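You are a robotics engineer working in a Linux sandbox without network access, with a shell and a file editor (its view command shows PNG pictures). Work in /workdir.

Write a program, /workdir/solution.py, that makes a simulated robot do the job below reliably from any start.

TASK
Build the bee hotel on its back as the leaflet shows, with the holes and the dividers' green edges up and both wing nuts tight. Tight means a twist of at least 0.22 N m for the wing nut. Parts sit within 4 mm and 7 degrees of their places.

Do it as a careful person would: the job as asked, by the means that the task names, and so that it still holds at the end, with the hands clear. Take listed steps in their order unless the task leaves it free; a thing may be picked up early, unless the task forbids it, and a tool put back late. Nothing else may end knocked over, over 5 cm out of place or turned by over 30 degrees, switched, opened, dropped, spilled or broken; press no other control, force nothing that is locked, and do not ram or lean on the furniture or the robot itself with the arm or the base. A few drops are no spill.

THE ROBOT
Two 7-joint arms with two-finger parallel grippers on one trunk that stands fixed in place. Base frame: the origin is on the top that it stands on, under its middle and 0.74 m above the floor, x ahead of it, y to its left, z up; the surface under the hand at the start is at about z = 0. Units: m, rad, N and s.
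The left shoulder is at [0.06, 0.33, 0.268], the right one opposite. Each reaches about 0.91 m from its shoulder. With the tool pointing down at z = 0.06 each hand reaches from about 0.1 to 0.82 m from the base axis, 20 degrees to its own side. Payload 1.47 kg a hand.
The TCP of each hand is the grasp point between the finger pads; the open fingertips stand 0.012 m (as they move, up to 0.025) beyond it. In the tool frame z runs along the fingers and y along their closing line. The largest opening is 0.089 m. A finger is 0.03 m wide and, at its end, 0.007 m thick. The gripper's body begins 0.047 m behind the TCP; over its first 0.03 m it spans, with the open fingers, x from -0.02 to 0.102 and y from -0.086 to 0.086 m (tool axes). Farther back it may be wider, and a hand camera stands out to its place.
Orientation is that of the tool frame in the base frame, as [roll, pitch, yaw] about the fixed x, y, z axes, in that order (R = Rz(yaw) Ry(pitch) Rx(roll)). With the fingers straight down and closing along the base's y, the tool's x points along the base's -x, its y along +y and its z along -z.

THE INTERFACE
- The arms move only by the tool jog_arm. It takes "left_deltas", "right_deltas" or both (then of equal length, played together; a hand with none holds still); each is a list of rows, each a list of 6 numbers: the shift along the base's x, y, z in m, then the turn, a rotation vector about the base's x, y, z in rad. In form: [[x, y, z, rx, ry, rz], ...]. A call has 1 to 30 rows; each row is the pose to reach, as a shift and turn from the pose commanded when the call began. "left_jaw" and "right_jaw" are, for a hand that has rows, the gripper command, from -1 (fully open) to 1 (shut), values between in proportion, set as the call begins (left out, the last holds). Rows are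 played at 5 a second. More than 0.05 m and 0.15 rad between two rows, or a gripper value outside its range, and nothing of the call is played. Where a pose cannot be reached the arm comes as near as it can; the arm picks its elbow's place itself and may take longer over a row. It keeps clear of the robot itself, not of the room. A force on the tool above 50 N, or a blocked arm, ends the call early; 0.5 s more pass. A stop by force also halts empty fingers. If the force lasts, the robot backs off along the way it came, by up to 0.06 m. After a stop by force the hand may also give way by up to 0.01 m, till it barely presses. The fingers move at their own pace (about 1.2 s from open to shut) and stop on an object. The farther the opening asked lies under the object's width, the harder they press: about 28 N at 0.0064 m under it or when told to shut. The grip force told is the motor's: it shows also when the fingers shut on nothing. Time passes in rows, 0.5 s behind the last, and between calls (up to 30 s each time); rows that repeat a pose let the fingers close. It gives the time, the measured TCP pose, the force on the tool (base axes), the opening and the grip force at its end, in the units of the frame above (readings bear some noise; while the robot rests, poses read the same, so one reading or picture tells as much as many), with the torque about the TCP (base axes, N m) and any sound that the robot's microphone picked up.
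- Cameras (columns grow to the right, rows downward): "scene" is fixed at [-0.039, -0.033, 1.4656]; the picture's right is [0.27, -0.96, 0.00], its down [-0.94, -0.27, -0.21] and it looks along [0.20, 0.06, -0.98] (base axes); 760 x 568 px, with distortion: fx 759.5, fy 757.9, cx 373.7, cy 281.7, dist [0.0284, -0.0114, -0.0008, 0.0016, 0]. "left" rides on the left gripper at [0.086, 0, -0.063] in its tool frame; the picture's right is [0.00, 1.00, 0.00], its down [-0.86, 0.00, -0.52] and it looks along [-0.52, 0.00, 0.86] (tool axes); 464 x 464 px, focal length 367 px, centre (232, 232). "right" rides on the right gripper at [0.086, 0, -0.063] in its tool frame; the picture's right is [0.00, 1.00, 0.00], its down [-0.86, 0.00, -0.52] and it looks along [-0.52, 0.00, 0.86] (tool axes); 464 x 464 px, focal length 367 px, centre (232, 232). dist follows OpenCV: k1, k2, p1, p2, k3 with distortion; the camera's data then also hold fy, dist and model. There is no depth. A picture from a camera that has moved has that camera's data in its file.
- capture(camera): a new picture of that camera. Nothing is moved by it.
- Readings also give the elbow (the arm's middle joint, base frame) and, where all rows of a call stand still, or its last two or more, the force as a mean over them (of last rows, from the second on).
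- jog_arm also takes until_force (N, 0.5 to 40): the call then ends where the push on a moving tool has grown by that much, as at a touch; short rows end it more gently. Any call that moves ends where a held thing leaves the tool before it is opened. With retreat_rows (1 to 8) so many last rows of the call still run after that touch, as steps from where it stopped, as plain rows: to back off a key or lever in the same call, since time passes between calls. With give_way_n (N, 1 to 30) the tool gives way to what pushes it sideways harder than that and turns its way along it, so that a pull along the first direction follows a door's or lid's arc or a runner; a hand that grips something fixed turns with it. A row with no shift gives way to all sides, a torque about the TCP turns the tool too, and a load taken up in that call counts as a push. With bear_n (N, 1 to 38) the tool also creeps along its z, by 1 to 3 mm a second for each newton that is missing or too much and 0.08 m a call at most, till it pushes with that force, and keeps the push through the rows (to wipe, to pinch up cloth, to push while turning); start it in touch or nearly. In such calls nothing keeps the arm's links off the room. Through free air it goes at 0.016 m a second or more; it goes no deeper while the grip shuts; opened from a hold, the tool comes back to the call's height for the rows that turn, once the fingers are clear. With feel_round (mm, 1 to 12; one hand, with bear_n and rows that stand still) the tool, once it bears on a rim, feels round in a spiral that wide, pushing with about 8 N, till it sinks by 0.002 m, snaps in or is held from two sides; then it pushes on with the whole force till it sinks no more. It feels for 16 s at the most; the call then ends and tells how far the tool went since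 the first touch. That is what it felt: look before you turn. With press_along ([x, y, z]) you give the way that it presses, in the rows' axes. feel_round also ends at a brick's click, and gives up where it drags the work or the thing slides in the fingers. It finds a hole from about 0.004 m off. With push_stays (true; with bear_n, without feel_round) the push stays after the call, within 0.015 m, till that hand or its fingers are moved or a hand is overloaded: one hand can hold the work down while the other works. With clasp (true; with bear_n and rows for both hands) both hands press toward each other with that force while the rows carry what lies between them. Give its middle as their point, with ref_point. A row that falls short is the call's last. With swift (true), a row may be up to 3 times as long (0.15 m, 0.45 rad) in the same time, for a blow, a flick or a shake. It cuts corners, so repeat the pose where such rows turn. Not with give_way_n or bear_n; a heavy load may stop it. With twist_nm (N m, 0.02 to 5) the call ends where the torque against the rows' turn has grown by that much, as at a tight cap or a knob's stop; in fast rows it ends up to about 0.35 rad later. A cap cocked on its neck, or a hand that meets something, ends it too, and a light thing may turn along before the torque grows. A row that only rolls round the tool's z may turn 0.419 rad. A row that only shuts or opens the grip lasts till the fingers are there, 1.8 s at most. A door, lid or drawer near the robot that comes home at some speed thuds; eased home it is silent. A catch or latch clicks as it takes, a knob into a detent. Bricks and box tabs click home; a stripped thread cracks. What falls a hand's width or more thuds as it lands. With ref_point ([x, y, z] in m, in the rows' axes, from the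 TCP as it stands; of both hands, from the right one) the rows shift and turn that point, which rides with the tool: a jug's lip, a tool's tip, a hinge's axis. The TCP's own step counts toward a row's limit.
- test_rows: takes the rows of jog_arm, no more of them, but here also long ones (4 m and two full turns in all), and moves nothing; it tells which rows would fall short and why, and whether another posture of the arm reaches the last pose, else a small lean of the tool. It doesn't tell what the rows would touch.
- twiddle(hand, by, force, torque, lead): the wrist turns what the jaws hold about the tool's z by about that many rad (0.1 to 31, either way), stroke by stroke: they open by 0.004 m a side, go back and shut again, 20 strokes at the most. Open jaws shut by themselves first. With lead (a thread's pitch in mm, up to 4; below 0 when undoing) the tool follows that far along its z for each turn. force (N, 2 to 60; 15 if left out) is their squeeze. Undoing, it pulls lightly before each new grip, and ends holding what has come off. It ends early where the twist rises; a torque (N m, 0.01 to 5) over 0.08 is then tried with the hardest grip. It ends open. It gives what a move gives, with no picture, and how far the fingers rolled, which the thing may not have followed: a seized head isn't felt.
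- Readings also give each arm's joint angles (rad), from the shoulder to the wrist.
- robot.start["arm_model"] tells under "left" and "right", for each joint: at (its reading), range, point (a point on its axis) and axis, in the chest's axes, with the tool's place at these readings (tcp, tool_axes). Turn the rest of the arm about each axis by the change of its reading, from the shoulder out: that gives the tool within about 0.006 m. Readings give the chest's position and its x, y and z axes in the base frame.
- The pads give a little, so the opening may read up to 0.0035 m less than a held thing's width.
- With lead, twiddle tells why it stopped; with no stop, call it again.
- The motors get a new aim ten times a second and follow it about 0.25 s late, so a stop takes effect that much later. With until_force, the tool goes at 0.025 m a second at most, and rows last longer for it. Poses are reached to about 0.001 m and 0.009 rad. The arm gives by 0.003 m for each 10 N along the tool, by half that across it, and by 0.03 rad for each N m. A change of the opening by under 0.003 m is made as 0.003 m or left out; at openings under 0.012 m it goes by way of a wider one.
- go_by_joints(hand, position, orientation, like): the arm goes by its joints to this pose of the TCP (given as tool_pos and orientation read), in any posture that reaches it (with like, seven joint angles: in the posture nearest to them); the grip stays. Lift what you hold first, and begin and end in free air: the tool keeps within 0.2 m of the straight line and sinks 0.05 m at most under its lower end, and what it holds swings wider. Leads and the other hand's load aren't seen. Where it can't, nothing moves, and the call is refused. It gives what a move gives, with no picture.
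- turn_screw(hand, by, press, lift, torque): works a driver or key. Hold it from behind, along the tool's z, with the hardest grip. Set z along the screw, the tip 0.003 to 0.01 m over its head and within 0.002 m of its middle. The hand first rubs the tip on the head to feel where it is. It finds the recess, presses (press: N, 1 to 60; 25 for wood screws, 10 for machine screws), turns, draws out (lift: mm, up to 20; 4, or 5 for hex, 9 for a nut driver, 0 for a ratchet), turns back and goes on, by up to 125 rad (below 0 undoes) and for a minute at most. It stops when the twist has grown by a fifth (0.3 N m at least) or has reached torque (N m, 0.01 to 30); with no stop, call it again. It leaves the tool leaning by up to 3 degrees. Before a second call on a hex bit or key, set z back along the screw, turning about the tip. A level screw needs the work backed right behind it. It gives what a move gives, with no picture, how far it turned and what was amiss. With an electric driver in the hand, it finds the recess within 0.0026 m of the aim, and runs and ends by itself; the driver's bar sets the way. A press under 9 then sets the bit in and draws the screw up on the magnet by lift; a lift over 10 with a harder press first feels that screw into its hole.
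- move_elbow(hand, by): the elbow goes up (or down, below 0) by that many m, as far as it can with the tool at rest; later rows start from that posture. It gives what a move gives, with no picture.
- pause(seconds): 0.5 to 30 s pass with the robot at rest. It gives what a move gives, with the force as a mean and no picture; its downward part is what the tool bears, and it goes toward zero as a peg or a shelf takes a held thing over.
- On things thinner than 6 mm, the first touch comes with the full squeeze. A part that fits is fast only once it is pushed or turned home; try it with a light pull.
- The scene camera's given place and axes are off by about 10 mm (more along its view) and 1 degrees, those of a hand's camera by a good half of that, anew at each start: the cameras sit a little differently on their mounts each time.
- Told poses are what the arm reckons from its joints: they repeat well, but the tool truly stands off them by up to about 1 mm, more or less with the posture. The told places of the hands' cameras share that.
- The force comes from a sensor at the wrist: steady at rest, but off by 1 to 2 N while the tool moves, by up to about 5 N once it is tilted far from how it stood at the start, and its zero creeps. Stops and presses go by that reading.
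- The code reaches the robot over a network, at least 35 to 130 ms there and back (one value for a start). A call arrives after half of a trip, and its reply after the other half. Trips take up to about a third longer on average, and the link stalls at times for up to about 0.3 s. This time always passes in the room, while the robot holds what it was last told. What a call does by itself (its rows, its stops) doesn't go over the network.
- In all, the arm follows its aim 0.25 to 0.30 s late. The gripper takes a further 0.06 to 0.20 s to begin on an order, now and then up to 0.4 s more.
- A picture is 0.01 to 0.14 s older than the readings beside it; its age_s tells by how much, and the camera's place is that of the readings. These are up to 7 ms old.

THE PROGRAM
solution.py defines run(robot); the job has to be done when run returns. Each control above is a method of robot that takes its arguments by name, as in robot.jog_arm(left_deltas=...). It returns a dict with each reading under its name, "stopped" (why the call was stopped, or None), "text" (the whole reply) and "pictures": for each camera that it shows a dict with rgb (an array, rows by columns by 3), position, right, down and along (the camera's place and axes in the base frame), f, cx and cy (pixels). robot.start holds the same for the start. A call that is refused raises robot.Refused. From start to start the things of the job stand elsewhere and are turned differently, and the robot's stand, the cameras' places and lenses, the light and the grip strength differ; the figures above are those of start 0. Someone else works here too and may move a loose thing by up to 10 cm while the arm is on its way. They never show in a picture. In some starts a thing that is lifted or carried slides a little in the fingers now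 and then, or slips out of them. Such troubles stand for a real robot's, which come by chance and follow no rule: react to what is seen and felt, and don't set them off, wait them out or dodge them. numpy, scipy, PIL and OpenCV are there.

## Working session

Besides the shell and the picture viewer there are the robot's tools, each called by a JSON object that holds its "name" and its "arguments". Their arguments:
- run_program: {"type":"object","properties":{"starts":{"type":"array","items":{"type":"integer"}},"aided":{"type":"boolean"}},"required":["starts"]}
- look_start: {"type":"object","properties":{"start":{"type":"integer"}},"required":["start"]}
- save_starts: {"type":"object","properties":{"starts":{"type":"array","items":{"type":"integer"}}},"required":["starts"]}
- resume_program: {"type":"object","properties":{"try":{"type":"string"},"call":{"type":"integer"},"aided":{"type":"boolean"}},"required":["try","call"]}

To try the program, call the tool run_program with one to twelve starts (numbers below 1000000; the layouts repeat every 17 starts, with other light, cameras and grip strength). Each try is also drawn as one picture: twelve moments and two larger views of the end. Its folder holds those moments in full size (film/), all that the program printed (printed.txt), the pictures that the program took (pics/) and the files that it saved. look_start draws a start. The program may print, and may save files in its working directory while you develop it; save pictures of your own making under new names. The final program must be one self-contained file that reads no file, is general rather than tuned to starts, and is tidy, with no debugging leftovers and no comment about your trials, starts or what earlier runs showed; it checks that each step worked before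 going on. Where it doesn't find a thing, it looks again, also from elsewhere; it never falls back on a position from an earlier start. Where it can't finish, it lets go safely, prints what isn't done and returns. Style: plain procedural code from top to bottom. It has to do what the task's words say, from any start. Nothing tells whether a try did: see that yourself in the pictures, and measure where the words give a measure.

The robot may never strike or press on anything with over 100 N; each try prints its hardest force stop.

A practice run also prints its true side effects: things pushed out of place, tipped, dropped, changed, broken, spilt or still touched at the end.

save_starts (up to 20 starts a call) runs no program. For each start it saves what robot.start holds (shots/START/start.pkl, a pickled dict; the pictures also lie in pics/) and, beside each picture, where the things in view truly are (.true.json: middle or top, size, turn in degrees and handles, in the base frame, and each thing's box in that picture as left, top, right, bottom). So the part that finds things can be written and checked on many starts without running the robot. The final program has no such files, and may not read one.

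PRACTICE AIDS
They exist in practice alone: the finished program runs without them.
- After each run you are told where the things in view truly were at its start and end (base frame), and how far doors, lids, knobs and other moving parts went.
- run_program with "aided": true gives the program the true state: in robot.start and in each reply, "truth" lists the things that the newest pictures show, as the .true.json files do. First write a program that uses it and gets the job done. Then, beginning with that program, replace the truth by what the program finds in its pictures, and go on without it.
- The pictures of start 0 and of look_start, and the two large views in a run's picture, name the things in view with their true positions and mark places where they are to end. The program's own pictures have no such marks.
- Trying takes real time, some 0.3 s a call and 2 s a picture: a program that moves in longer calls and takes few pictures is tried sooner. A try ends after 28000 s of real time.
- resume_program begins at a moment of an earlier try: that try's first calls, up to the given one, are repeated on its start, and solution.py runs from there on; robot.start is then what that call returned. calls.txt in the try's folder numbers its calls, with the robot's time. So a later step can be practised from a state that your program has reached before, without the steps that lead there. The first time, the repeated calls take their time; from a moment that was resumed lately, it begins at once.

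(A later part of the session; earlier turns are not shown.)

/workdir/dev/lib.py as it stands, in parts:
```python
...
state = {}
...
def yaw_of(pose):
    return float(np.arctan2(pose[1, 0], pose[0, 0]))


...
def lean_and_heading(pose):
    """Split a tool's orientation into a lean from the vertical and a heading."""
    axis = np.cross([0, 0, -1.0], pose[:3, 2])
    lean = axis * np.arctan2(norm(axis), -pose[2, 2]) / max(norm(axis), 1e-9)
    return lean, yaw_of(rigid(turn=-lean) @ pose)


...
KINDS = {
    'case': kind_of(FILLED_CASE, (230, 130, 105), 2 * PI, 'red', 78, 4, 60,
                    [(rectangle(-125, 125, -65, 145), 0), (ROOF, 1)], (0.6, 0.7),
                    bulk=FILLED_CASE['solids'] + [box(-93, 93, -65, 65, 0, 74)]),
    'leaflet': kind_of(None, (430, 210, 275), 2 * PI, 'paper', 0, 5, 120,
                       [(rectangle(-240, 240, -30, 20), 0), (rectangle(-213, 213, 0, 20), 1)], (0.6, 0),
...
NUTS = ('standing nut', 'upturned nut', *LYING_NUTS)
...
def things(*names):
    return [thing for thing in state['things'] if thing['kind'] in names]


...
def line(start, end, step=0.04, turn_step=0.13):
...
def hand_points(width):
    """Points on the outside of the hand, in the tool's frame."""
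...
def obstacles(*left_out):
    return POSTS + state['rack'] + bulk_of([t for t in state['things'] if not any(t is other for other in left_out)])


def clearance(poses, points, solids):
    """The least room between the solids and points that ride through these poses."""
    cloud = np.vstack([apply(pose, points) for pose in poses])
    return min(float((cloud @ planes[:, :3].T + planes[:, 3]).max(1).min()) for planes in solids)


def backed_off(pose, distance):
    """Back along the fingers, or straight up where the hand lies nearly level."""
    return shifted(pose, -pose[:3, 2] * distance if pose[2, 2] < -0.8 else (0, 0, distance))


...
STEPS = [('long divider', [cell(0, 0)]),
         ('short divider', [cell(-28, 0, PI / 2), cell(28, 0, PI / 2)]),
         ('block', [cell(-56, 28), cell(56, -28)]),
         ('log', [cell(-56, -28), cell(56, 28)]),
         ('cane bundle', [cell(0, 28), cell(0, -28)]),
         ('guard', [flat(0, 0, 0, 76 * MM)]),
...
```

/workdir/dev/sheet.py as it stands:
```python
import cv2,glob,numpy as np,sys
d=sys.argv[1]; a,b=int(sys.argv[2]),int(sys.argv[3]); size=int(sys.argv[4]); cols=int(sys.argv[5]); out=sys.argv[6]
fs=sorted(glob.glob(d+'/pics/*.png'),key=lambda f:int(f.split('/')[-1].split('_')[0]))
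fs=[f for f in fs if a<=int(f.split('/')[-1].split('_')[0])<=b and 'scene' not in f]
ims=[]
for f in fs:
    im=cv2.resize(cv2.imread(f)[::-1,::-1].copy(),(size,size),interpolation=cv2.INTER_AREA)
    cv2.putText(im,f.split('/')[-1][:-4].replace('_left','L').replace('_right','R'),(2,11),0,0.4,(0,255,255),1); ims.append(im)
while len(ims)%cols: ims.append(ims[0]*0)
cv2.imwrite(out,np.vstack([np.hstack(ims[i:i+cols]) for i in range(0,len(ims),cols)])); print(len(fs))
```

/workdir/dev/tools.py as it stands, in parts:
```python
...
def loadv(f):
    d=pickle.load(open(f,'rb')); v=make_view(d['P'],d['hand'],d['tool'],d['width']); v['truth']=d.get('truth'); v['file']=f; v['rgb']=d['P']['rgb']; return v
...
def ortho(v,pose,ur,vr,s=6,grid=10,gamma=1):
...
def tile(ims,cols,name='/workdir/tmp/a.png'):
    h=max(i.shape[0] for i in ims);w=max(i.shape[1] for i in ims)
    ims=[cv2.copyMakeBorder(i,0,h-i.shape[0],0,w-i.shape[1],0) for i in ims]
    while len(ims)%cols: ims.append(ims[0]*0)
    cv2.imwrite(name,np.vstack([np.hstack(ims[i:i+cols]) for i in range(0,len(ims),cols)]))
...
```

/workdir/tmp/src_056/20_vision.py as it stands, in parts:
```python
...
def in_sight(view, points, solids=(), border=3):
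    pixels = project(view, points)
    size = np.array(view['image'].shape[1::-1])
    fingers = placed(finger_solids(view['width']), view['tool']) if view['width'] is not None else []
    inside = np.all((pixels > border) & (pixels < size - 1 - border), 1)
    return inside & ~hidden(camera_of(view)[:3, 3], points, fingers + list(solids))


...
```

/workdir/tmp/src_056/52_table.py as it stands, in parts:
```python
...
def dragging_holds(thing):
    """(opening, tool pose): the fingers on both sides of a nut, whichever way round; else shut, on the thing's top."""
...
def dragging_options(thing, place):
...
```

{"name": "run_program", "arguments": {"starts": [145,146,147,148,149,150,151,152,153,154,155,156], "aided": true}}

```text
start 145: the program ran to its end; ended at 911 s after 572 calls; force stops 0; side effects: none; picture: runs/057_start145/film.png
truly, at the start (base frame, m): hotel case middle [0.421, 0.014, 0.053], turned -93.0 degrees; long divider middle [0.318, 0.25, 0.039], turned -90.0 degrees; short divider middle [0.242, 0.25, 0.039], turned -90.0 degrees; short divider middle [0.28, 0.25, 0.039], turned -90.0 degrees; drilled block middle [0.319, -0.267, 0.033], turned -126.0 degrees; drilled block middle [0.223, 0.084, 0.033], turned 139.0 degrees; drilled log middle [0.098, -0.052, 0.033], turned 161.0 degrees; drilled log middle [0.274, -0.378, 0.033], turned 72.0 degrees; cane bundle middle [0.186, -0.048, 0.033], turned -102.0 degrees; cane bundle middle [0.555, -0.381, 0.033], turned 120.0 degrees; mesh guard middle [0.547, 0.3, 0.01], turned -135.0 degrees; wing nut middle [0.351, -0.178, 0.008], turned 179.0 degrees; wing nut middle [0.462, -0.154, 0.008], turned -176.0 degrees; leaflet middle [0.657, -0.116, 0.133], turned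 -94.0 degrees
truly, at the end (base frame, m): hotel case middle [0.42, 0.014, 0.053], turned -94.0 degrees; long divider middle [0.39, 0.016, 0.041], turned -94.0 degrees; short divider middle [0.388, -0.012, 0.041], turned 176.0 degrees; short divider middle [0.392, 0.044, 0.041], turned -4.0 degrees; drilled block middle [0.421, 0.069, 0.041], turned -94.0 degrees; drilled block middle [0.359, -0.037, 0.041], turned 86.0 degrees; drilled log middle [0.414, -0.041, 0.041], turned 90.0 degrees; drilled log middle [0.366, 0.074, 0.041], turned 146.0 degrees; cane bundle middle [0.361, 0.018, 0.041], turned -99.0 degrees; cane bundle middle [0.417, 0.015, 0.041], turned -89.0 degrees; mesh guard middle [0.389, 0.017, 0.086], turned 86.0 degrees; wing nut middle [0.397, 0.12, 0.106], turned -119.0 degrees; wing nut middle [0.382, -0.087, 0.106], turned 123.0 degrees

start 146: the program ran to its end; ended at 941 s after 567 calls; force stops 0; side effects: none; picture: runs/057_start146/film.png
truly, at the start (base frame, m): hotel case middle [0.385, 0.023, 0.053], turned -87.0 degrees; long divider middle [0.318, 0.25, 0.039], turned -90.0 degrees; short divider middle [0.242, 0.25, 0.039], turned -90.0 degrees; short divider middle [0.28, 0.25, 0.039], turned -90.0 degrees; drilled block middle [0.613, -0.258, 0.033], turned -175.0 degrees; drilled block middle [0.212, -0.341, 0.033], turned -161.0 degrees; drilled log middle [0.545, -0.236, 0.033], turned 86.0 degrees; drilled log middle [0.146, -0.131, 0.033], turned -148.0 degrees; cane bundle middle [0.328, -0.3, 0.033], turned -131.0 degrees; cane bundle middle [0.343, -0.183, 0.033], turned 66.0 degrees; mesh guard middle [0.445, 0.309, 0.01], turned -93.0 degrees; wing nut middle [0.252, -0.143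, 0.008], turned 123.0 degrees; wing nut middle [0.203, 0.086, 0.008], turned 71.0 degrees; leaflet middle [0.637, 0.05, 0.133], turned -90.0 degrees
truly, at the end (base frame, m): hotel case middle [0.385, 0.023, 0.053], turned -89.0 degrees; long divider middle [0.355, 0.022, 0.041], turned -89.0 degrees; short divider middle [0.355, -0.006, 0.041], turned -179.0 degrees; short divider middle [0.354, 0.05, 0.041], turned 1.0 degrees; drilled block middle [0.329, -0.035, 0.041], turned -88.0 degrees; drilled block middle [0.381, 0.078, 0.041], turned -90.0 degrees; drilled log middle [0.325, 0.078, 0.041], turned 151.0 degrees; drilled log middle [0.383, -0.032, 0.041], turned -89.0 degrees; cane bundle middle [0.382, 0.022, 0.041], turned -84.0 degrees; cane bundle middle [0.326, 0.021, 0.041], turned 96.0 degrees; mesh guard middle [0.353, 0.022, 0.086], turned -89.0 degrees; wing nut middle [0.357, -0.082, 0.106], turned 78.0 degrees; wing nut middle [0.352, 0.126, 0.106], turned -144.0 degrees

start 147: the program ran to its end; ended at 879 s after 558 calls; force stops 0; side effects: none; picture: runs/057_start147/film.png
truly, at the start (base frame, m): hotel case middle [0.382, 0.117, 0.053], turned -89.0 degrees; long divider middle [0.318, 0.35, 0.039], turned -90.0 degrees; short divider middle [0.242, 0.35, 0.039], turned -90.0 degrees; short divider middle [0.28, 0.35, 0.039], turned -90.0 degrees; drilled block middle [0.208, -0.02, 0.033], turned 38.0 degrees; drilled block middle [0.371, -0.133, 0.033], turned 102.0 degrees; drilled log middle [0.147, -0.113, 0.033], turned 17.0 degrees; drilled log middle [0.316, -0.215, 0.033], turned 64.0 degrees; cane bundle middle [0.57, -0.245, 0.033], turned -175.0 degrees; cane bundle middle [0.405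, -0.275, 0.033], turned -152.0 degrees; mesh guard middle [0.454, 0.407, 0.01], turned -93.0 degrees; wing nut middle [0.386, -0.032, 0.008], turned 159.0 degrees; wing nut middle [0.19, 0.17, 0.008], turned -36.0 degrees; leaflet middle [0.652, 0.161, 0.133], turned -89.0 degrees
truly, at the end (base frame, m): hotel case middle [0.381, 0.116, 0.053], turned -90.0 degrees; long divider middle [0.35, 0.117, 0.041], turned -90.0 degrees; short divider middle [0.35, 0.144, 0.041], turned -180.0 degrees; short divider middle [0.351, 0.088, 0.041], turned 180.0 degrees; drilled block middle [0.376, 0.173, 0.041], turned 90.0 degrees; drilled block middle [0.324, 0.061, 0.041], turned 180.0 degrees; drilled log middle [0.323, 0.173, 0.041], turned 36.0 degrees; drilled log middle [0.377, 0.06, 0.041], turned 97.0 degrees; cane bundle middle [0.377, 0.117, 0.041], turned -150.0 degrees; cane bundle middle [0.322, 0.116, 0.041], turned -82.0 degrees; mesh guard middle [0.349, 0.117, 0.086], turned 90.0 degrees; wing nut middle [0.35, 0.22, 0.106], turned -176.0 degrees; wing nut middle [0.35, 0.012, 0.106], turned 121.0 degrees

start 148: the program ran to its end; ended at 876 s after 552 calls; force stops 0; side effects: none; picture: runs/057_start148/film.png
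truly, at the start (base frame, m): hotel case middle [0.406, 0.11, 0.053], turned -77.0 degrees; long divider middle [0.318, 0.35, 0.039], turned -90.0 degrees; short divider middle [0.242, 0.35, 0.039], turned -90.0 degrees; short divider middle [0.28, 0.35, 0.039], turned -90.0 degrees; drilled block middle [0.214, 0.202, 0.033], turned 104.0 degrees; drilled block middle [0.278, -0.187, 0.033], turned -144.0 degrees; drilled log middle [0.221, -0.038, 0.033], turned -96.0 degrees; drilled log middle [0.459, -0.114, 0.033], turned -63.0 degrees; cane bundle middle [0.327, -0.296, 0.033], turned 50.0 degrees; cane bundle middle [0.489, -0.271, 0.033], turned 76.0 degrees; mesh guard middle [0.421, 0.425, 0.01], turned -84.0 degrees; wing nut middle [0.131, -0.036, 0.008], turned -19.0 degrees; wing nut middle [0.174, -0.221, 0.008], turned -123.0 degrees; leaflet middle [0.661, 0.095, 0.133], turned -93.0 degrees
truly, at the end (base frame, m): hotel case middle [0.406, 0.109, 0.053], turned -77.0 degrees; long divider middle [0.375, 0.102, 0.041], turned -78.0 degrees; short divider middle [0.37, 0.129, 0.041], turned -167.0 degrees; short divider middle [0.382, 0.075, 0.041], turned -168.0 degrees; drilled block middle [0.391, 0.163, 0.041], turned 102.0 degrees; drilled block middle [0.361, 0.042, 0.041], turned -78.0 degrees; drilled log middle [0.413, 0.052, 0.041], turned -73.0 degrees; drilled log middle [0.336, 0.15, 0.041], turned -17.0 degrees; cane bundle middle [0.348, 0.096, 0.041], turned 108.0 degrees; cane bundle middle [0.402, 0.108, 0.041], turned 97.0 degrees; mesh guard middle [0.375, 0.102, 0.086], turned 102.0 degrees; wing nut middle [0.398, 0.001, 0.106], turned 137.0 degrees; wing nut middle [0.353, 0.203, 0.106], turned 12.0 degrees

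start 149: the program ran to its end; ended at 1425 s after 975 calls; force stops 0; side effects: none; picture: runs/057_start149/film.png
truly, at the start (base frame, m): hotel case middle [0.351, 0.059, 0.053], turned -89.0 degrees; long divider middle [0.318, 0.3, 0.039], turned -90.0 degrees; short divider middle [0.242, 0.3, 0.039], turned -90.0 degrees; short divider middle [0.28, 0.3, 0.039], turned -90.0 degrees; drilled block middle [0.407, -0.156, 0.033], turned -99.0 degrees; drilled block middle [0.49, -0.137, 0.033], turned 160.0 degrees; drilled log middle [0.346, -0.31, 0.033], turned 121.0 degrees; drilled log middle [0.121, -0.162, 0.033], turned -58.0 degrees; cane bundle middle [0.264, -0.38, 0.033], turned -38.0 degrees; cane bundle middle [0.326, -0.133, 0.033], turned 174.0 degrees; mesh guard middle [0.571, 0.414, 0.01], turned 33.0 degrees; wing nut middle [0.43, -0.264, 0.008], turned 44.0 degrees; wing nut middle [0.16, -0.022, 0.008], turned 41.0 degrees; leaflet middle [0.654, 0.0, 0.133], turned -85.0 degrees
truly, at the end (base frame, m): hotel case middle [0.351, 0.058, 0.053], turned -89.0 degrees; long divider middle [0.32, 0.057, 0.041], turned -89.0 degrees; short divider middle [0.321, 0.029, 0.041], turned -179.0 degrees; short divider middle [0.319, 0.085, 0.041], turned 1.0 degrees; drilled block middle [0.292, 0.001, 0.041], turned 1.0 degrees; drilled block middle [0.347, 0.113, 0.041], turned -89.0 degrees; drilled log middle [0.291, 0.113, 0.041], turned -145.0 degrees; drilled log middle [0.35, 0.001, 0.041], turned -35.0 degrees; cane bundle middle [0.293, 0.057, 0.041], turned 23.0 degrees; cane bundle middle [0.348, 0.057, 0.041], turned 157.0 degrees; mesh guard middle [0.32, 0.057, 0.086], turned -89.0 degrees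; wing nut middle [0.322, -0.046, 0.106], turned 155.0 degrees; wing nut middle [0.355, 0.282, 0.008], turned -138.0 degrees
Not finished: the lying nut cannot be reached. Still to be fitted: wing nut.

start 150: the program ran to its end; ended at 949 s after 565 calls; force stops 0; side effects: none; picture: runs/057_start150/film.png
truly, at the start (base frame, m): hotel case middle [0.383, -0.103, 0.053], turned 75.0 degrees; long divider middle [0.318, 0.2, 0.039], turned -90.0 degrees; short divider middle [0.242, 0.2, 0.039], turned -90.0 degrees; short divider middle [0.28, 0.2, 0.039], turned -90.0 degrees; drilled block middle [0.322, -0.291, 0.033], turned -153.0 degrees; drilled log middle [0.269, -0.43, 0.033], turned 175.0 degrees; drilled log middle [0.495, -0.374, 0.033], turned 44.0 degrees; cane bundle middle [0.195, -0.225, 0.033], turned 99.0 degrees; cane bundle middle [0.514, -0.475, 0.033], turned 70.0 degrees; mesh guard middle [0.433, 0.22, 0.01], turned -82.0 degrees; wing nut middle [0.336, -0.378, 0.008], turned 132.0 degrees; wing nut middle [0.381, -0.481, 0.008], turned -58.0 degrees; leaflet middle [0.664, -0.078, 0.133], turned -94.0 degrees
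truly, at the end (base frame, m): hotel case middle [0.383, -0.103, 0.053], turned 75.0 degrees; long divider middle [0.413, -0.111, 0.041], turned -105.0 degrees; short divider middle [0.421, -0.084, 0.041], turned 165.0 degrees; short divider middle [0.406, -0.138, 0.041], turned -16.0 degrees; drilled block middle [0.453, -0.065, 0.041], turned -105.0 degrees; drilled block middle [0.372, -0.156, 0.041], turned 163.0 degrees; drilled log middle [0.399, -0.049, 0.041], turned -99.0 degrees; drilled log middle [0.427, -0.173, 0.041], turned 70.0 degrees; cane bundle middle [0.44, -0.117, 0.041], turned 69.0 degrees; cane bundle middle [0.387, -0.105, 0.041], turned 134.0 degrees; mesh guard middle [0.414, -0.112, 0.086], turned -105.0 degrees; wing nut middle [0.44, -0.01, 0.106], turned 48.0 degrees; wing nut middle [0.386, -0.211, 0.106], turned 137.0 degrees

start 151: the program ran to its end; ended at 955 s after 564 calls; force stops 0; side effects: none; picture: runs/057_start151/film.png
truly, at the start (base frame, m): hotel case middle [0.312, 0.042, 0.053], turned -176.0 degrees; long divider middle [0.268, 0.3, 0.039], turned -90.0 degrees; short divider middle [0.192, 0.3, 0.039], turned -90.0 degrees; short divider middle [0.23, 0.3, 0.039], turned -90.0 degrees; drilled block middle [0.228, -0.353, 0.033], turned 57.0 degrees; drilled block middle [0.344, -0.155, 0.033], turned -79.0 degrees; drilled log middle [0.419, -0.106, 0.033], turned 90.0 degrees; drilled log middle [0.136, -0.16, 0.033], turned 180.0 degrees; cane bundle middle [0.407, -0.302, 0.033], turned -172.0 degrees; cane bundle middle [0.314, -0.275, 0.033], turned 9.0 degrees; mesh guard middle [0.396, 0.321, 0.01], turned 95.0 degrees; wing nut middle [0.263, -0.181, 0.008],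 turned -51.0 degrees; wing nut middle [0.11, 0.087, 0.008], turned 160.0 degrees; leaflet middle [0.609, 0.143, 0.133], turned -92.0 degrees
truly, at the end (base frame, m): hotel case middle [0.308, 0.041, 0.053], turned -177.0 degrees; long divider middle [0.307, 0.072, 0.041], turned -177.0 degrees; short divider middle [0.279, 0.07, 0.041], turned 93.0 degrees; short divider middle [0.335, 0.074, 0.041], turned 93.0 degrees; drilled block middle [0.364, 0.048, 0.041], turned 95.0 degrees; drilled block middle [0.249, 0.096, 0.041], turned 3.0 degrees; drilled log middle [0.361, 0.104, 0.041], turned 59.0 degrees; drilled log middle [0.251, 0.041, 0.041], turned -113.0 degrees; cane bundle middle [0.308, 0.044, 0.041], turned -117.0 degrees; cane bundle middle [0.305, 0.099, 0.041], turned 63.0 degrees; mesh guard middle [0.306, 0.073, 0.086], turned -177.0 degrees; wing nut middle [0.411, 0.077, 0.106], turned -116.0 degrees; wing nut middle [0.203, 0.067, 0.106], turned 98.0 degrees

start 152: the program ran to its end; ended at 1064 s after 634 calls; force stops 0; side effects: none; picture: runs/057_start152/film.png
truly, at the start (base frame, m): hotel case middle [0.225, -0.045, 0.053], turned -58.0 degrees; long divider middle [0.318, 0.25, 0.039], turned -90.0 degrees; short divider middle [0.242, 0.25, 0.039], turned -90.0 degrees; short divider middle [0.28, 0.25, 0.039], turned -90.0 degrees; drilled block middle [0.439, -0.009, 0.033], turned -56.0 degrees; drilled block middle [0.171, -0.263, 0.033], turned 50.0 degrees; drilled log middle [0.472, -0.179, 0.033], turned 104.0 degrees; drilled log middle [0.488, -0.312, 0.033], turned 91.0 degrees; cane bundle middle [0.393, -0.388, 0.033], turned 171.0 degrees; cane bundle middle [0.388, -0.245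, 0.033], turned 49.0 degrees; mesh guard middle [0.563, 0.295, 0.01], turned 2.0 degrees; wing nut middle [0.461, -0.074, 0.008], turned -19.0 degrees; wing nut middle [0.288, -0.296, 0.008], turned 64.0 degrees
truly, at the end (base frame, m): hotel case middle [0.225, -0.044, 0.053], turned -59.0 degrees; short divider middle [0.184, -0.036, 0.041], turned 30.0 degrees; short divider middle [0.212, -0.084, 0.041], turned -149.0 degrees; drilled block middle [0.204, -0.123, 0.041], turned -61.0 degrees; drilled block middle [0.194, 0.003, 0.041], turned 120.0 degrees; drilled log middle [0.252, -0.095, 0.041], turned 57.0 degrees; drilled log middle [0.146, -0.026, 0.041], turned -179.0 degrees; cane bundle middle [0.223, -0.046, 0.041], turned -120.0 degrees; cane bundle middle [0.173, -0.076, 0.041], turned 64.0 degrees; mesh guard middle [0.198, -0.061, 0.086], turned -59.0 degrees; wing nut middle [0.251, -0.15, 0.106], turned 124.0 degrees; wing nut middle [0.146, 0.029, 0.106], turned 4.0 degrees

start 153: the program ran to its end; ended at 984 s after 609 calls; force stops 0; side effects: none; picture: runs/057_start153/film.png
truly, at the start (base frame, m): hotel case middle [0.408, 0.051, 0.053], turned -87.0 degrees; long divider middle [0.318, 0.35, 0.039], turned -90.0 degrees; short divider middle [0.242, 0.35, 0.039], turned -90.0 degrees; short divider middle [0.28, 0.35, 0.039], turned -90.0 degrees; drilled block middle [0.203, 0.12, 0.033], turned 138.0 degrees; drilled block middle [0.512, -0.116, 0.033], turned -31.0 degrees; drilled log middle [0.253, -0.284, 0.033], turned -4.0 degrees; drilled log middle [0.364, -0.208, 0.033], turned -82.0 degrees; cane bundle middle [0.272, -0.195, 0.033], turned 85.0 degrees; cane bundle middle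 [0.147, -0.131, 0.033], turned -136.0 degrees; mesh guard middle [0.45, 0.432, 0.01], turned 97.0 degrees; wing nut middle [0.217, -0.047, 0.008], turned -136.0 degrees; wing nut middle [0.312, -0.359, 0.008], turned 93.0 degrees; leaflet middle [0.659, 0.16, 0.133], turned -88.0 degrees
truly, at the end (base frame, m): hotel case middle [0.407, 0.052, 0.053], turned -88.0 degrees; long divider middle [0.376, 0.051, 0.041], turned -88.0 degrees; short divider middle [0.377, 0.023, 0.041], turned -178.0 degrees; short divider middle [0.375, 0.078, 0.041], turned -178.0 degrees; drilled block middle [0.352, -0.005, 0.041], turned 92.0 degrees; drilled block middle [0.401, 0.108, 0.041], turned 4.0 degrees; drilled log middle [0.407, -0.005, 0.041], turned 157.0 degrees; drilled log middle [0.346, 0.105, 0.041], turned -28.0 degrees; cane bundle middle [0.404, 0.051, 0.041], turned 87.0 degrees; cane bundle middle [0.349, 0.048, 0.041], turned -153.0 degrees; mesh guard middle [0.375, 0.05, 0.086], turned -88.0 degrees; wing nut middle [0.372, 0.155, 0.106], turned -114.0 degrees; wing nut middle [0.38, -0.053, 0.106], turned 155.0 degrees

start 154: the program ran to its end; ended at 1009 s after 591 calls; force stops 0; side effects: none; picture: runs/057_start154/film.png
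truly, at the start (base frame, m): hotel case middle [0.353, 0.007, 0.053], turned -101.0 degrees; long divider middle [0.268, 0.3, 0.039], turned -90.0 degrees; short divider middle [0.192, 0.3, 0.039], turned -90.0 degrees; short divider middle [0.23, 0.3, 0.039], turned -90.0 degrees; drilled block middle [0.294, -0.214, 0.033], turned 20.0 degrees; drilled block middle [0.171, 0.084, 0.033], turned 130.0 degrees; drilled log middle [0.173, -0.223, 0.033], turned 126.0 degrees; drilled log middle [0.193, -0.377, 0.033], turned -101.0 degrees; cane bundle middle [0.412, -0.383, 0.033], turned 145.0 degrees; cane bundle middle [0.374, -0.248, 0.033], turned -110.0 degrees; mesh guard middle [0.497, 0.399, 0.01], turned -63.0 degrees; wing nut middle [0.076, 0.191, 0.008], turned -145.0 degrees; wing nut middle [0.164, 0.018, 0.008], turned -158.0 degrees; leaflet middle [0.593, 0.01, 0.133], turned -92.0 degrees
truly, at the end (base frame, m): hotel case middle [0.353, 0.007, 0.053], turned -102.0 degrees; long divider middle [0.323, 0.013, 0.041], turned -102.0 degrees; short divider middle [0.317, -0.015, 0.041], turned 169.0 degrees; short divider middle [0.328, 0.04, 0.041], turned 168.0 degrees; drilled block middle [0.285, -0.037, 0.041], turned -11.0 degrees; drilled block middle [0.361, 0.063, 0.041], turned 79.0 degrees; drilled log middle [0.338, -0.047, 0.041], turned 85.0 degrees; drilled log middle [0.307, 0.074, 0.041], turned -42.0 degrees; cane bundle middle [0.349, 0.008, 0.041], turned -168.0 degrees; cane bundle middle [0.295, 0.018, 0.041], turned -48.0 degrees; mesh guard middle [0.322, 0.012, 0.086], turned -101.0 degrees; wing nut middle [0.302, -0.089, 0.106], turned -66.0 degrees; wing nut middle [0.343, 0.115, 0.106], turned -99.0 degrees

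start 155: the program ran to its end; ended at 996 s after 596 calls; force stops 0; side effects: none; picture: runs/057_start155/film.png
truly, at the start (base frame, m): hotel case middle [0.361, -0.081, 0.053], turned -92.0 degrees; long divider middle [0.318, 0.15, 0.039], turned -90.0 degrees; short divider middle [0.242, 0.15, 0.039], turned -90.0 degrees; short divider middle [0.28, 0.15, 0.039], turned -90.0 degrees; drilled block middle [0.39, -0.518, 0.033], turned -117.0 degrees; drilled log middle [0.157, -0.05, 0.033], turned 64.0 degrees; drilled log middle [0.408, -0.369, 0.033], turned -149.0 degrees; cane bundle middle [0.2, -0.212, 0.033], turned 39.0 degrees; cane bundle middle [0.386, -0.263, 0.033], turned -154.0 degrees; mesh guard middle [0.434, 0.265, 0.01], turned -87.0 degrees; wing nut middle [0.268, -0.251, 0.008], turned -88.0 degrees; wing nut middle [0.268, -0.346, 0.008], turned -96.0 degrees; leaflet middle [0.646, -0.059, 0.133], turned -89.0 degrees
truly, at the end (base frame, m): hotel case middle [0.362, -0.082, 0.053], turned -93.0 degrees; long divider middle [0.331, -0.081, 0.041], turned -93.0 degrees; short divider middle [0.33, -0.108, 0.041], turned 177.0 degrees; short divider middle [0.333, -0.053, 0.041], turned -3.0 degrees; drilled block middle [0.3, -0.135, 0.041], turned -2.0 degrees; drilled block middle [0.36, -0.027, 0.041], turned 87.0 degrees; drilled log middle [0.356, -0.137, 0.041], turned 20.0 degrees; drilled log middle [0.307, -0.022, 0.041], turned -86.0 degrees; cane bundle middle [0.359, -0.083, 0.041], turned 95.0 degrees; cane bundle middle [0.302, -0.078, 0.041], turned -153.0 degrees; mesh guard middle [0.331, -0.081, 0.086], turned -93.0 degrees; wing nut middle [0.337, 0.024, 0.106], turned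 -35.0 degrees; wing nut middle [0.325, -0.184, 0.106], turned 121.0 degrees

start 156: the program ran to its end; ended at 1082 s after 635 calls; force stops 0; side effects: none; picture: runs/057_start156/film.png
truly, at the start (base frame, m): hotel case middle [0.4, 0.068, 0.053], turned -82.0 degrees; long divider middle [0.318, 0.35, 0.039], turned -90.0 degrees; short divider middle [0.242, 0.35, 0.039], turned -90.0 degrees; short divider middle [0.28, 0.35, 0.039], turned -90.0 degrees; drilled block middle [0.236, 0.206, 0.033], turned 67.0 degrees; drilled block middle [0.135, -0.197, 0.033], turned 11.0 degrees; drilled log middle [0.238, 0.017, 0.033], turned 19.0 degrees; drilled log middle [0.477, -0.185, 0.033], turned -131.0 degrees; cane bundle middle [0.274, -0.23, 0.033], turned -175.0 degrees; cane bundle middle [0.544, -0.325, 0.033], turned -70.0 degrees; mesh guard middle [0.434, 0.517, 0.01], turned 94.0 degrees; wing nut middle [0.382, -0.34, 0.008], turned -129.0 degrees; wing nut middle [0.166, 0.109, 0.008], turned 109.0 degrees; leaflet middle [0.655, 0.2, 0.133], turned -88.0 degrees
truly, at the end (base frame, m): hotel case middle [0.399, 0.069, 0.053], turned -83.0 degrees; long divider middle [0.368, 0.065, 0.041], turned -82.0 degrees; short divider middle [0.365, 0.092, 0.041], turned -173.0 degrees; short divider middle [0.372, 0.037, 0.041], turned -173.0 degrees; drilled block middle [0.348, 0.005, 0.041], turned 98.0 degrees; drilled block middle [0.389, 0.123, 0.041], turned -172.0 degrees; drilled log middle [0.403, 0.012, 0.041], turned 32.0 degrees; drilled log middle [0.333, 0.115, 0.041], turned -77.0 degrees; cane bundle middle [0.341, 0.061, 0.041], turned -148.0 degrees; cane bundle middle [0.396, 0.068, 0.041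], turned -17.0 degrees; mesh guard middle [0.367, 0.064, 0.086], turned -83.0 degrees; wing nut middle [0.355, 0.168, 0.106], turned -123.0 degrees; wing nut middle [0.382, -0.038, 0.106], turned -31.0 degrees
```

```bash
cd /workdir; python3 dev/sum.py 057_start149 | cut -c1-200; grep -n "pick\|TROUBLE\|drag\|tight at" runs/057_start149/log.txt | tail -50 | sed 's/  */ /g' | cut -c1-170; for d in runs/057_*; do echo $d $(tail -1 $d/log.txt | cut -c1-60) $(grep -c TROUBLE $d/log.txt); done
```

```text
== 057_start149
   short divide | 136 241s NOTE straighten right False [-2.716, 0.737, 2.066, 1.934, -0.635, 1.606, 0.559]
   block right  | 151 262s in hand 0.8694 [-0.2 -0. 6.6] [ 0. 0. -0.1] width 0.0471 TRUE [-0.3 -0.4 0.2] yaw 0.2 tilt 0
   log right co | 195 328s in hand 0.8507 [-0.2 -0. 2.5] [ 0. 0. -2.8] width 0.0464 TRUE [-0. -0.6 0.6] yaw -0.3 tilt 0
   guard left c | 294 471s NOTE straighten left False [2.288, -0.791, -1.218, 2.313, -0.777, 1.272, -0.08]
   lying nut le | 309 494s stop: stopped in row 15 (left hand): the held thing left the tool; the commanded pose is now the measured one
   lying nut le | 309 494s TROUBLE the lying nut has slipped out of the fingers
   standing nut | 434 698s TROUBLE the nut on its right wing cannot be reached
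   standing nut | 437 702s TROUBLE the nut on its right wing cannot be drawn clear
   standing nut | 512 804s TROUBLE no standing nut is to be seen
   standing nut | 515 809s TROUBLE the nut on its right wing cannot be reached
   standing nut | 515 809s TROUBLE the nut on its right wing cannot be drawn clear
   standing nut | 590 911s TROUBLE no standing nut is to be seen
   standing nut | 607 931s TROUBLE the nut on its right wing cannot be reached
   standing nut | 607 931s TROUBLE the nut on its right wing cannot be drawn clear
   standing nut | 682 1032s TROUBLE no standing nut is to be seen
   standing nut | 699 1053s TROUBLE the nut on its right wing cannot be reached
   standing nut | 699 1053s TROUBLE the nut on its right wing cannot be drawn clear
   standing nut | 774 1153s TROUBLE no standing nut is to be seen
   standing nut | 791 1174s TROUBLE the nut on its right wing cannot be reached
   standing nut | 791 1174s TROUBLE the nut on its right wing cannot be drawn clear
   standing nut | 866 1278s TROUBLE no standing nut is to be seen
   standing nut | 883 1300s TROUBLE the nut on its right wing cannot be reached
   standing nut | 883 1300s TROUBLE the nut on its right wing cannot be drawn clear
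   standing nut | 958 1403s TROUBLE no standing nut is to be seen
   standing nut | 975 1425s TROUBLE the lying nut cannot be reached
   failed tests 1 ; last: 975 1425s checkpoint 11
53:68 137s pick long divider left cost 2.3208 at [0.3176 0.3 ] lean 0.55 [-0.56, -0.457, 0.082, 2.735, 0.555, 1.206, -2.351]
71:90 168s pick short divider left cost 2.1804 at [0.2796 0.2994] lean 0.55 [-0.681, -0.522, 0.033, 2.775, 0.466, 1.281, -2.449]
93:113 204s pick short divider left cost 1.0905 at [0.2422 0.2994] lean 0.55 [0.634, -0.468, 0.255, 2.716, -0.246, 1.309, 2.527]
113:139 247s pick block right cost 0.4394 at [ 0.4076 -0.1556] lean 0.0 [0.271, -0.161, 0.194, 2.459, 0.04, 0.843, 0.595]
131:161 280s pick block right cost 0.0589 at [ 0.4901 -0.1368] lean 0.0 [0.314, 0.106, 0.108, 2.159, -0.01, 0.878, 0.77]
147:183 314s pick log right cost 0.0003 at [ 0.3467 -0.3089] lean 0.0 [0.065, -0.543, 0.003, 2.779, 0.009, 0.902, 0.045]
165:205 345s pick log right cost 0.4519 at [ 0.1216 -0.1612] lean 0.2 [0.757, -0.791, 0.428, 2.855, 0.302, 1.25, -0.18]
181:227 376s pick cane bundle right cost 0.0091 at [ 0.3265 -0.1329] lean 0.0 [0.442, -0.372, 0.195, 2.649, 0.093, 0.855, -0.374]
197:249 406s pick cane bundle right cost 0.4008 at [ 0.2648 -0.3801] lean 0.2 [-0.063, -0.586, -0.154, 2.779, -0.101, 1.147, -0.005]
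213:274 444s pick guard left cost 0.416 at [0.5712 0.4142] lean 0.0 [1.95, -0.805, -1.899, 1.854, -0.853, 1.138, 0.949]
229:298 480s pick lying nut left cost 0.0193 at [ 0.1598 -0.0227] lean 0.0 [0.663, -0.148, 0.627, 2.548, 0.129, 0.719, 0.342]
238:309 494s TROUBLE the lying nut has slipped out of the fingers
244:316 505s pick lying nut right cost 0.4919 at [ 0.4306 -0.2631] lean 0.0 [0.084, -0.101, 0.077, 2.529, 0.007, 0.712, 0.958]
256:334 538s pick standing nut right cost 0.196 at [ 0.48 -0.4 ] lean 0.0 [0.082, 0.035, -0.248, 2.368, 0.017, 0.744, -1.414]
294:432 697s tight at 95.7385 TRUE [ 0.7 0.1 -0.2] yaw 0.4 tilt 0
297:434 698s TROUBLE the nut on its right wing cannot be reached
299:437 702s TROUBLE the nut on its right wing cannot be drawn clear
386:512 804s TROUBLE no standing nut is to be seen
392:515 809s TROUBLE the nut on its right wing cannot be reached
394:515 809s TROUBLE the nut on its right wing cannot be drawn clear
477:590 911s TROUBLE no standing nut is to be seen
492:607 931s TROUBLE the nut on its right wing cannot be reached
494:607 931s TROUBLE the nut on its right wing cannot be drawn clear
584:682 1032s TROUBLE no standing nut is to be seen
600:699 1053s TROUBLE the nut on its right wing cannot be reached
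602:699 1053s TROUBLE the nut on its right wing cannot be drawn clear
683:774 1153s TROUBLE no standing nut is to be seen
700:791 1174s TROUBLE the nut on its right wing cannot be reached
702:791 1174s TROUBLE the nut on its right wing cannot be drawn clear
790:866 1278s TROUBLE no standing nut is to be seen
808:883 1300s TROUBLE the nut on its right wing cannot be reached
810:883 1300s TROUBLE the nut on its right wing cannot be drawn clear
895:958 1403s TROUBLE no standing nut is to be seen
909:975 1425s TROUBLE the lying nut cannot be reached
runs/057_start145 569 904s checkpoint 12 0
runs/057_start146 564 933s checkpoint 12 1
runs/057_start147 555 874s checkpoint 12 1
runs/057_start148 549 871s checkpoint 12 0
runs/057_start149 975 1425s checkpoint 11 20
runs/057_start150 562 944s checkpoint 12 0
runs/057_start151 561 947s checkpoint 12 1
runs/057_start152 631 1056s checkpoint 12 0
runs/057_start153 606 977s checkpoint 12 2
runs/057_start154 588 1002s checkpoint 12 2
runs/057_start155 593 988s checkpoint 12 1
runs/057_start156 632 1074s checkpoint 12 4
```

```bash
cd /workdir && python3 dev/sheet.py runs/057_start149 440 2000 150 12 tmp/a.png
```

```text
160
```

View /workdir/tmp/a.png

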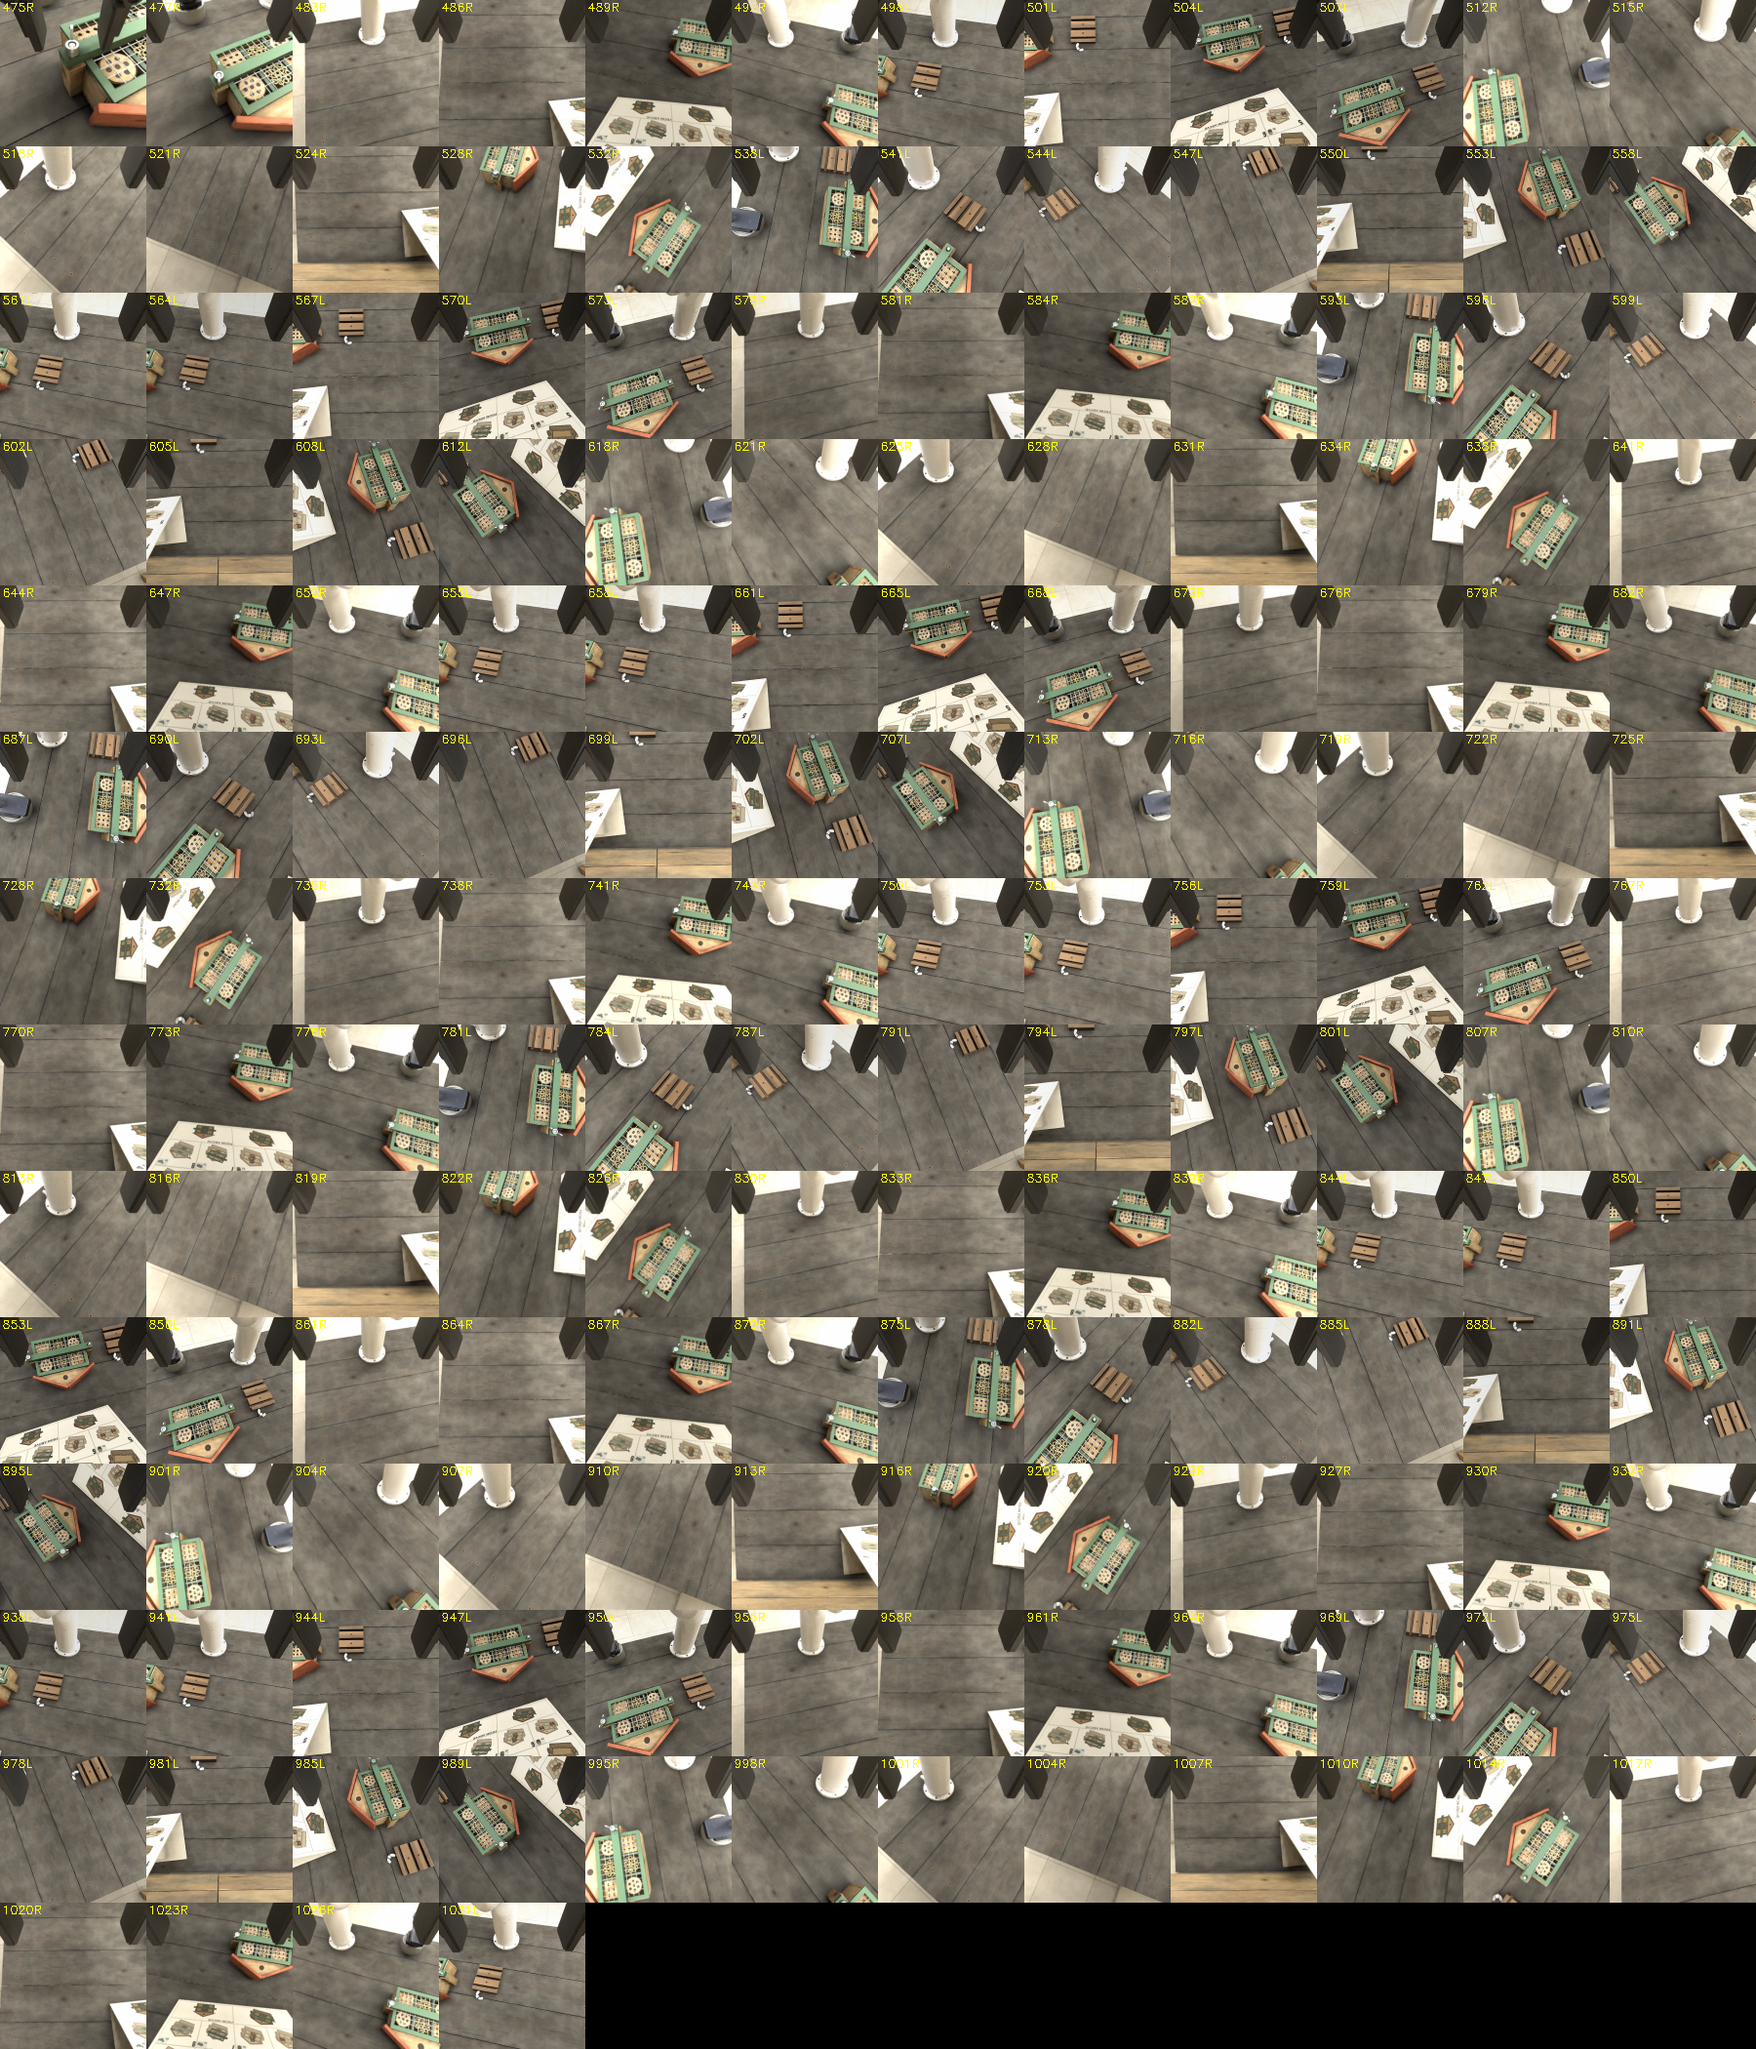

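```bash
cd /workdir && python3 dev/build.py --lib >/dev/null; ls runs/057_start149/*.pk | head -20 | tr '\n' ' '; sed -n '/^def grasp_cost/,/^def fetch/p' src/52_table.py; cat dev/edit.py; cd dev; cat > t149.py <<'E'
from lib import *
import pickle,time
s=pickle.load(open('/workdir/runs/057_start149/state434.pk','rb')); state.update(s); state['offline']=True
for t in state['things']: print(t['kind'],np.round(t['pose'][:3,3],4),np.degrees(yaw_of(t['pose'])).round(),t.get('blocked'))
thing=things(*NUTS)[0]; solids=obstacles(thing)
print(sorted([round(clearance(line(backed_off(p,0.1),p,0.012),hand_points(g),solids)*1000,1) for g,p in dragging_holds(thing)])[::-1][:10])
print(clearance([thing['pose']],KINDS[thing['kind']]['hull'],solids))
t=time.time(); o=dragging_options(thing,STEPS[-1][1][0]); print(len(o),time.time()-t)
for x in sorted(o,key=lambda x:x[0])[:6]: print(round(x[0],2),x[1],np.round(x[2][1][:3,3],3),np.round(lean_and_heading(x[2][1])[1],2),np.round(lean_and_heading(x[2][1])[0],2),x[3][0],np.round(x[3][1],3))
E
python3 t149.py
```

```text
runs/057_start149/state062.pk runs/057_start149/state088.pk runs/057_start149/state110.pk runs/057_start149/state133.pk runs/057_start149/state159.pk runs/057_start149/state181.pk runs/057_start149/state203.pk runs/057_start149/state225.pk runs/057_start149/state247.pk runs/057_start149/state269.pk runs/057_start149/state294.pk runs/057_start149/state309.pk runs/057_start149/state434.pk runs/057_start149/state437.pk runs/057_start149/state512.pk runs/057_start149/state515.pk runs/057_start149/state590.pk runs/057_start149/state607.pk runs/057_start149/state682.pk runs/057_start149/state699.pk def grasp_cost(thing, place):
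    return min([option[0] for option in grasp_options(thing, place)] + [99])


def dragging_holds(thing):
    """(opening, tool pose): the fingers on both sides of a nut, whichever way round; else shut, on the thing's top."""
    if thing['kind'] in NUTS:
        return [(min(50, 32 + 38 * abs(np.sin(heading))) * MM,
                 thing['pose'] @ grip_at((0, 0, 2 + 15 * abs(tilt)), heading, tilt, 16 * MM))
                for heading in np.arange(12) * PI / 6 for tilt in (0, 0.3, -0.3)]
    top = apply(thing['pose'], (0, 0, KINDS[thing['kind']]['height'])) / MM
    return [(0, grip_at(top, heading, 0, 0)) for heading in np.arange(8) * PI / 4]


def dragging_options(thing, place):
    hull, start, solids, options = KINDS[thing['kind']]['hull'], thing['pose'], obstacles(thing), []
    holds = [(gap, pose) for gap, pose in dragging_holds(thing)
             if clearance(line(backed_off(pose, 0.1), pose, 0.012), hand_points(gap), solids) > 2 * MM]
    apart = [solid for solid in solids if clearance([start], hull, [solid]) > -2 * MM]
    for shift in [(x, y, 0) for distance in (0.03, 0.06, 0.1) for x, y in ring(distance, 12)]:
        if clearance(line(start, shifted(start, shift), 0.01), hull, apart) > -2 * MM:
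            thing['pose'] = shifted(start, shift)
            cost = grasp_cost(thing, place) + 10 * norm(shift)
            for gap, pose in holds if cost < 99 else ():
                end = shifted(pose, shift)
                way = [pose] + line(pose, end, 0.02) + line(end, backed_off(end, 0.1), 0.02)
                room = clearance(way, hand_points(gap), solids)
                if room > 2 * MM:
                    effort = cost + crowding(room) + 20 * gap + 2 * norm(lean_and_heading(pose)[0])
                    options += [(effort + awkwardness(hand, pose), hand, [backed_off(pose, 0.1), pose, end], (gap, shift))
                                for hand in HANDS]
    thing['pose'] = start
    return options


def drag_clear(thing, place):
    """Draw a thing that is too hemmed in for any of its grips over the table, to where there is room."""
    option = go_to_best(dragging_options(thing, place))
    if option is None:
        doubt(thing)
        raise Trouble('the %s cannot be drawn clear' % thing['kind'])
    _, hand, (_, pose, _), (gap, shift) = option
    log('drag', thing['kind'], hand, option[0], gap, np.array(shift))  #DEV
    state['last seen'], before = thing['pose'][:3, 3] + shift, thing['pose']
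    look_for(thing, look(hand))
    if norm((thing['pose'] - before)[:2, 3]) > 0.01:
        return
    pose = shifted(pose, (thing['pose'] - before)[:3, 3] * (1, 1, 0))
    set_opening(hand, gap)
    touched = descend(hand, shifted(pose, (0, 0, 0 if gap else -4 * MM)), [(0.03, 0.005), (0, 0.002)], 4)
    holding = not touched and set_opening(hand, 0) > 2 * MM if gap else bool(touched)
    if holding:
        push = {'until_force': 10} if gap else {'bear_n': 5}
        play(hand, line(state['aim'][hand], shifted(state['aim'][hand], shift), 0.004), **push)
        forget(thing)
        state['things'].append({'kind': thing['kind'], 'pose': shifted(thing['pose'], shift)})
    log('   dragged', holding, opening(hand), (measured(hand) - pose)[:3, 3] / MM, force(hand))  #DEV
    set_opening(hand, gap)
    move(hand, backed_off(state['aim'][hand], 0.1), step=0.02)
    if not holding:
        raise Trouble('the fingers found no hold on the %s' % thing['kind'])


def fetch(name, places):
def sub(p,*pairs):
    p='/workdir/'+p; s=open(p).read()
    for a,b in pairs:
        assert a in s,(p,a)
        s=s.replace(a,b)
    open(p,'w').write(s)
def between(p,a,b,new):
    p='/workdir/'+p; s=open(p).read(); i=s.index(a); j=s.index(b,i+1) if b else len(s)
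    open(p,'w').write(s[:i]+new+s[j:])
case [0.3204 0.0581 0.    ] -90.0 None
leaflet [ 0.5544 -0.0106  0.    ] -84.0 None
nut on its right wing [0.3561 0.282  0.    ] -138.0 3
[-2.1, -2.1, -2.9, -2.9, -3.5, -3.5, -3.9, -3.9, -6.7, -6.7]
0.0007302729908184591
0 1.5096805095672607
```

```bash
cd /workdir/dev && cat > t149b.py <<'E'
from tools import *
import pickle,glob
s=pickle.load(open('/workdir/runs/057_start149/state434.pk','rb'))
fs=sorted(glob.glob('/workdir/runs/057_start149/v*_left*.pkl')); fs=[f for f in fs if int(f.split('/v')[-1][:3])>440][:12]
ims=[]
for f in fs:
    d=pickle.load(open(f,'rb')); state.update(s); v=loadv(f)
    if in_sight(v,np.array([[0.355,0.282,0]]),border=40).all():
        im=ortho(v,np.eye(4),(210,400),(230,370),s=3,grid=20)
        ims.append(im)
tile(ims[:4],2)
for r in s['rack']: print(np.round(r,3))
E
python3 t149b.py | head -8
```

```text
[[ 1.     0.001  0.    -0.338]
 [-0.001  1.     0.    -0.348]
 [-1.    -0.001  0.     0.298]
 [ 0.001 -1.     0.     0.252]
 [ 0.     0.     1.    -0.024]
 [ 0.     0.    -1.     0.   ]]
[[ 1.     0.001  0.    -0.3  ]
 [-0.001  1.     0.    -0.347]
```

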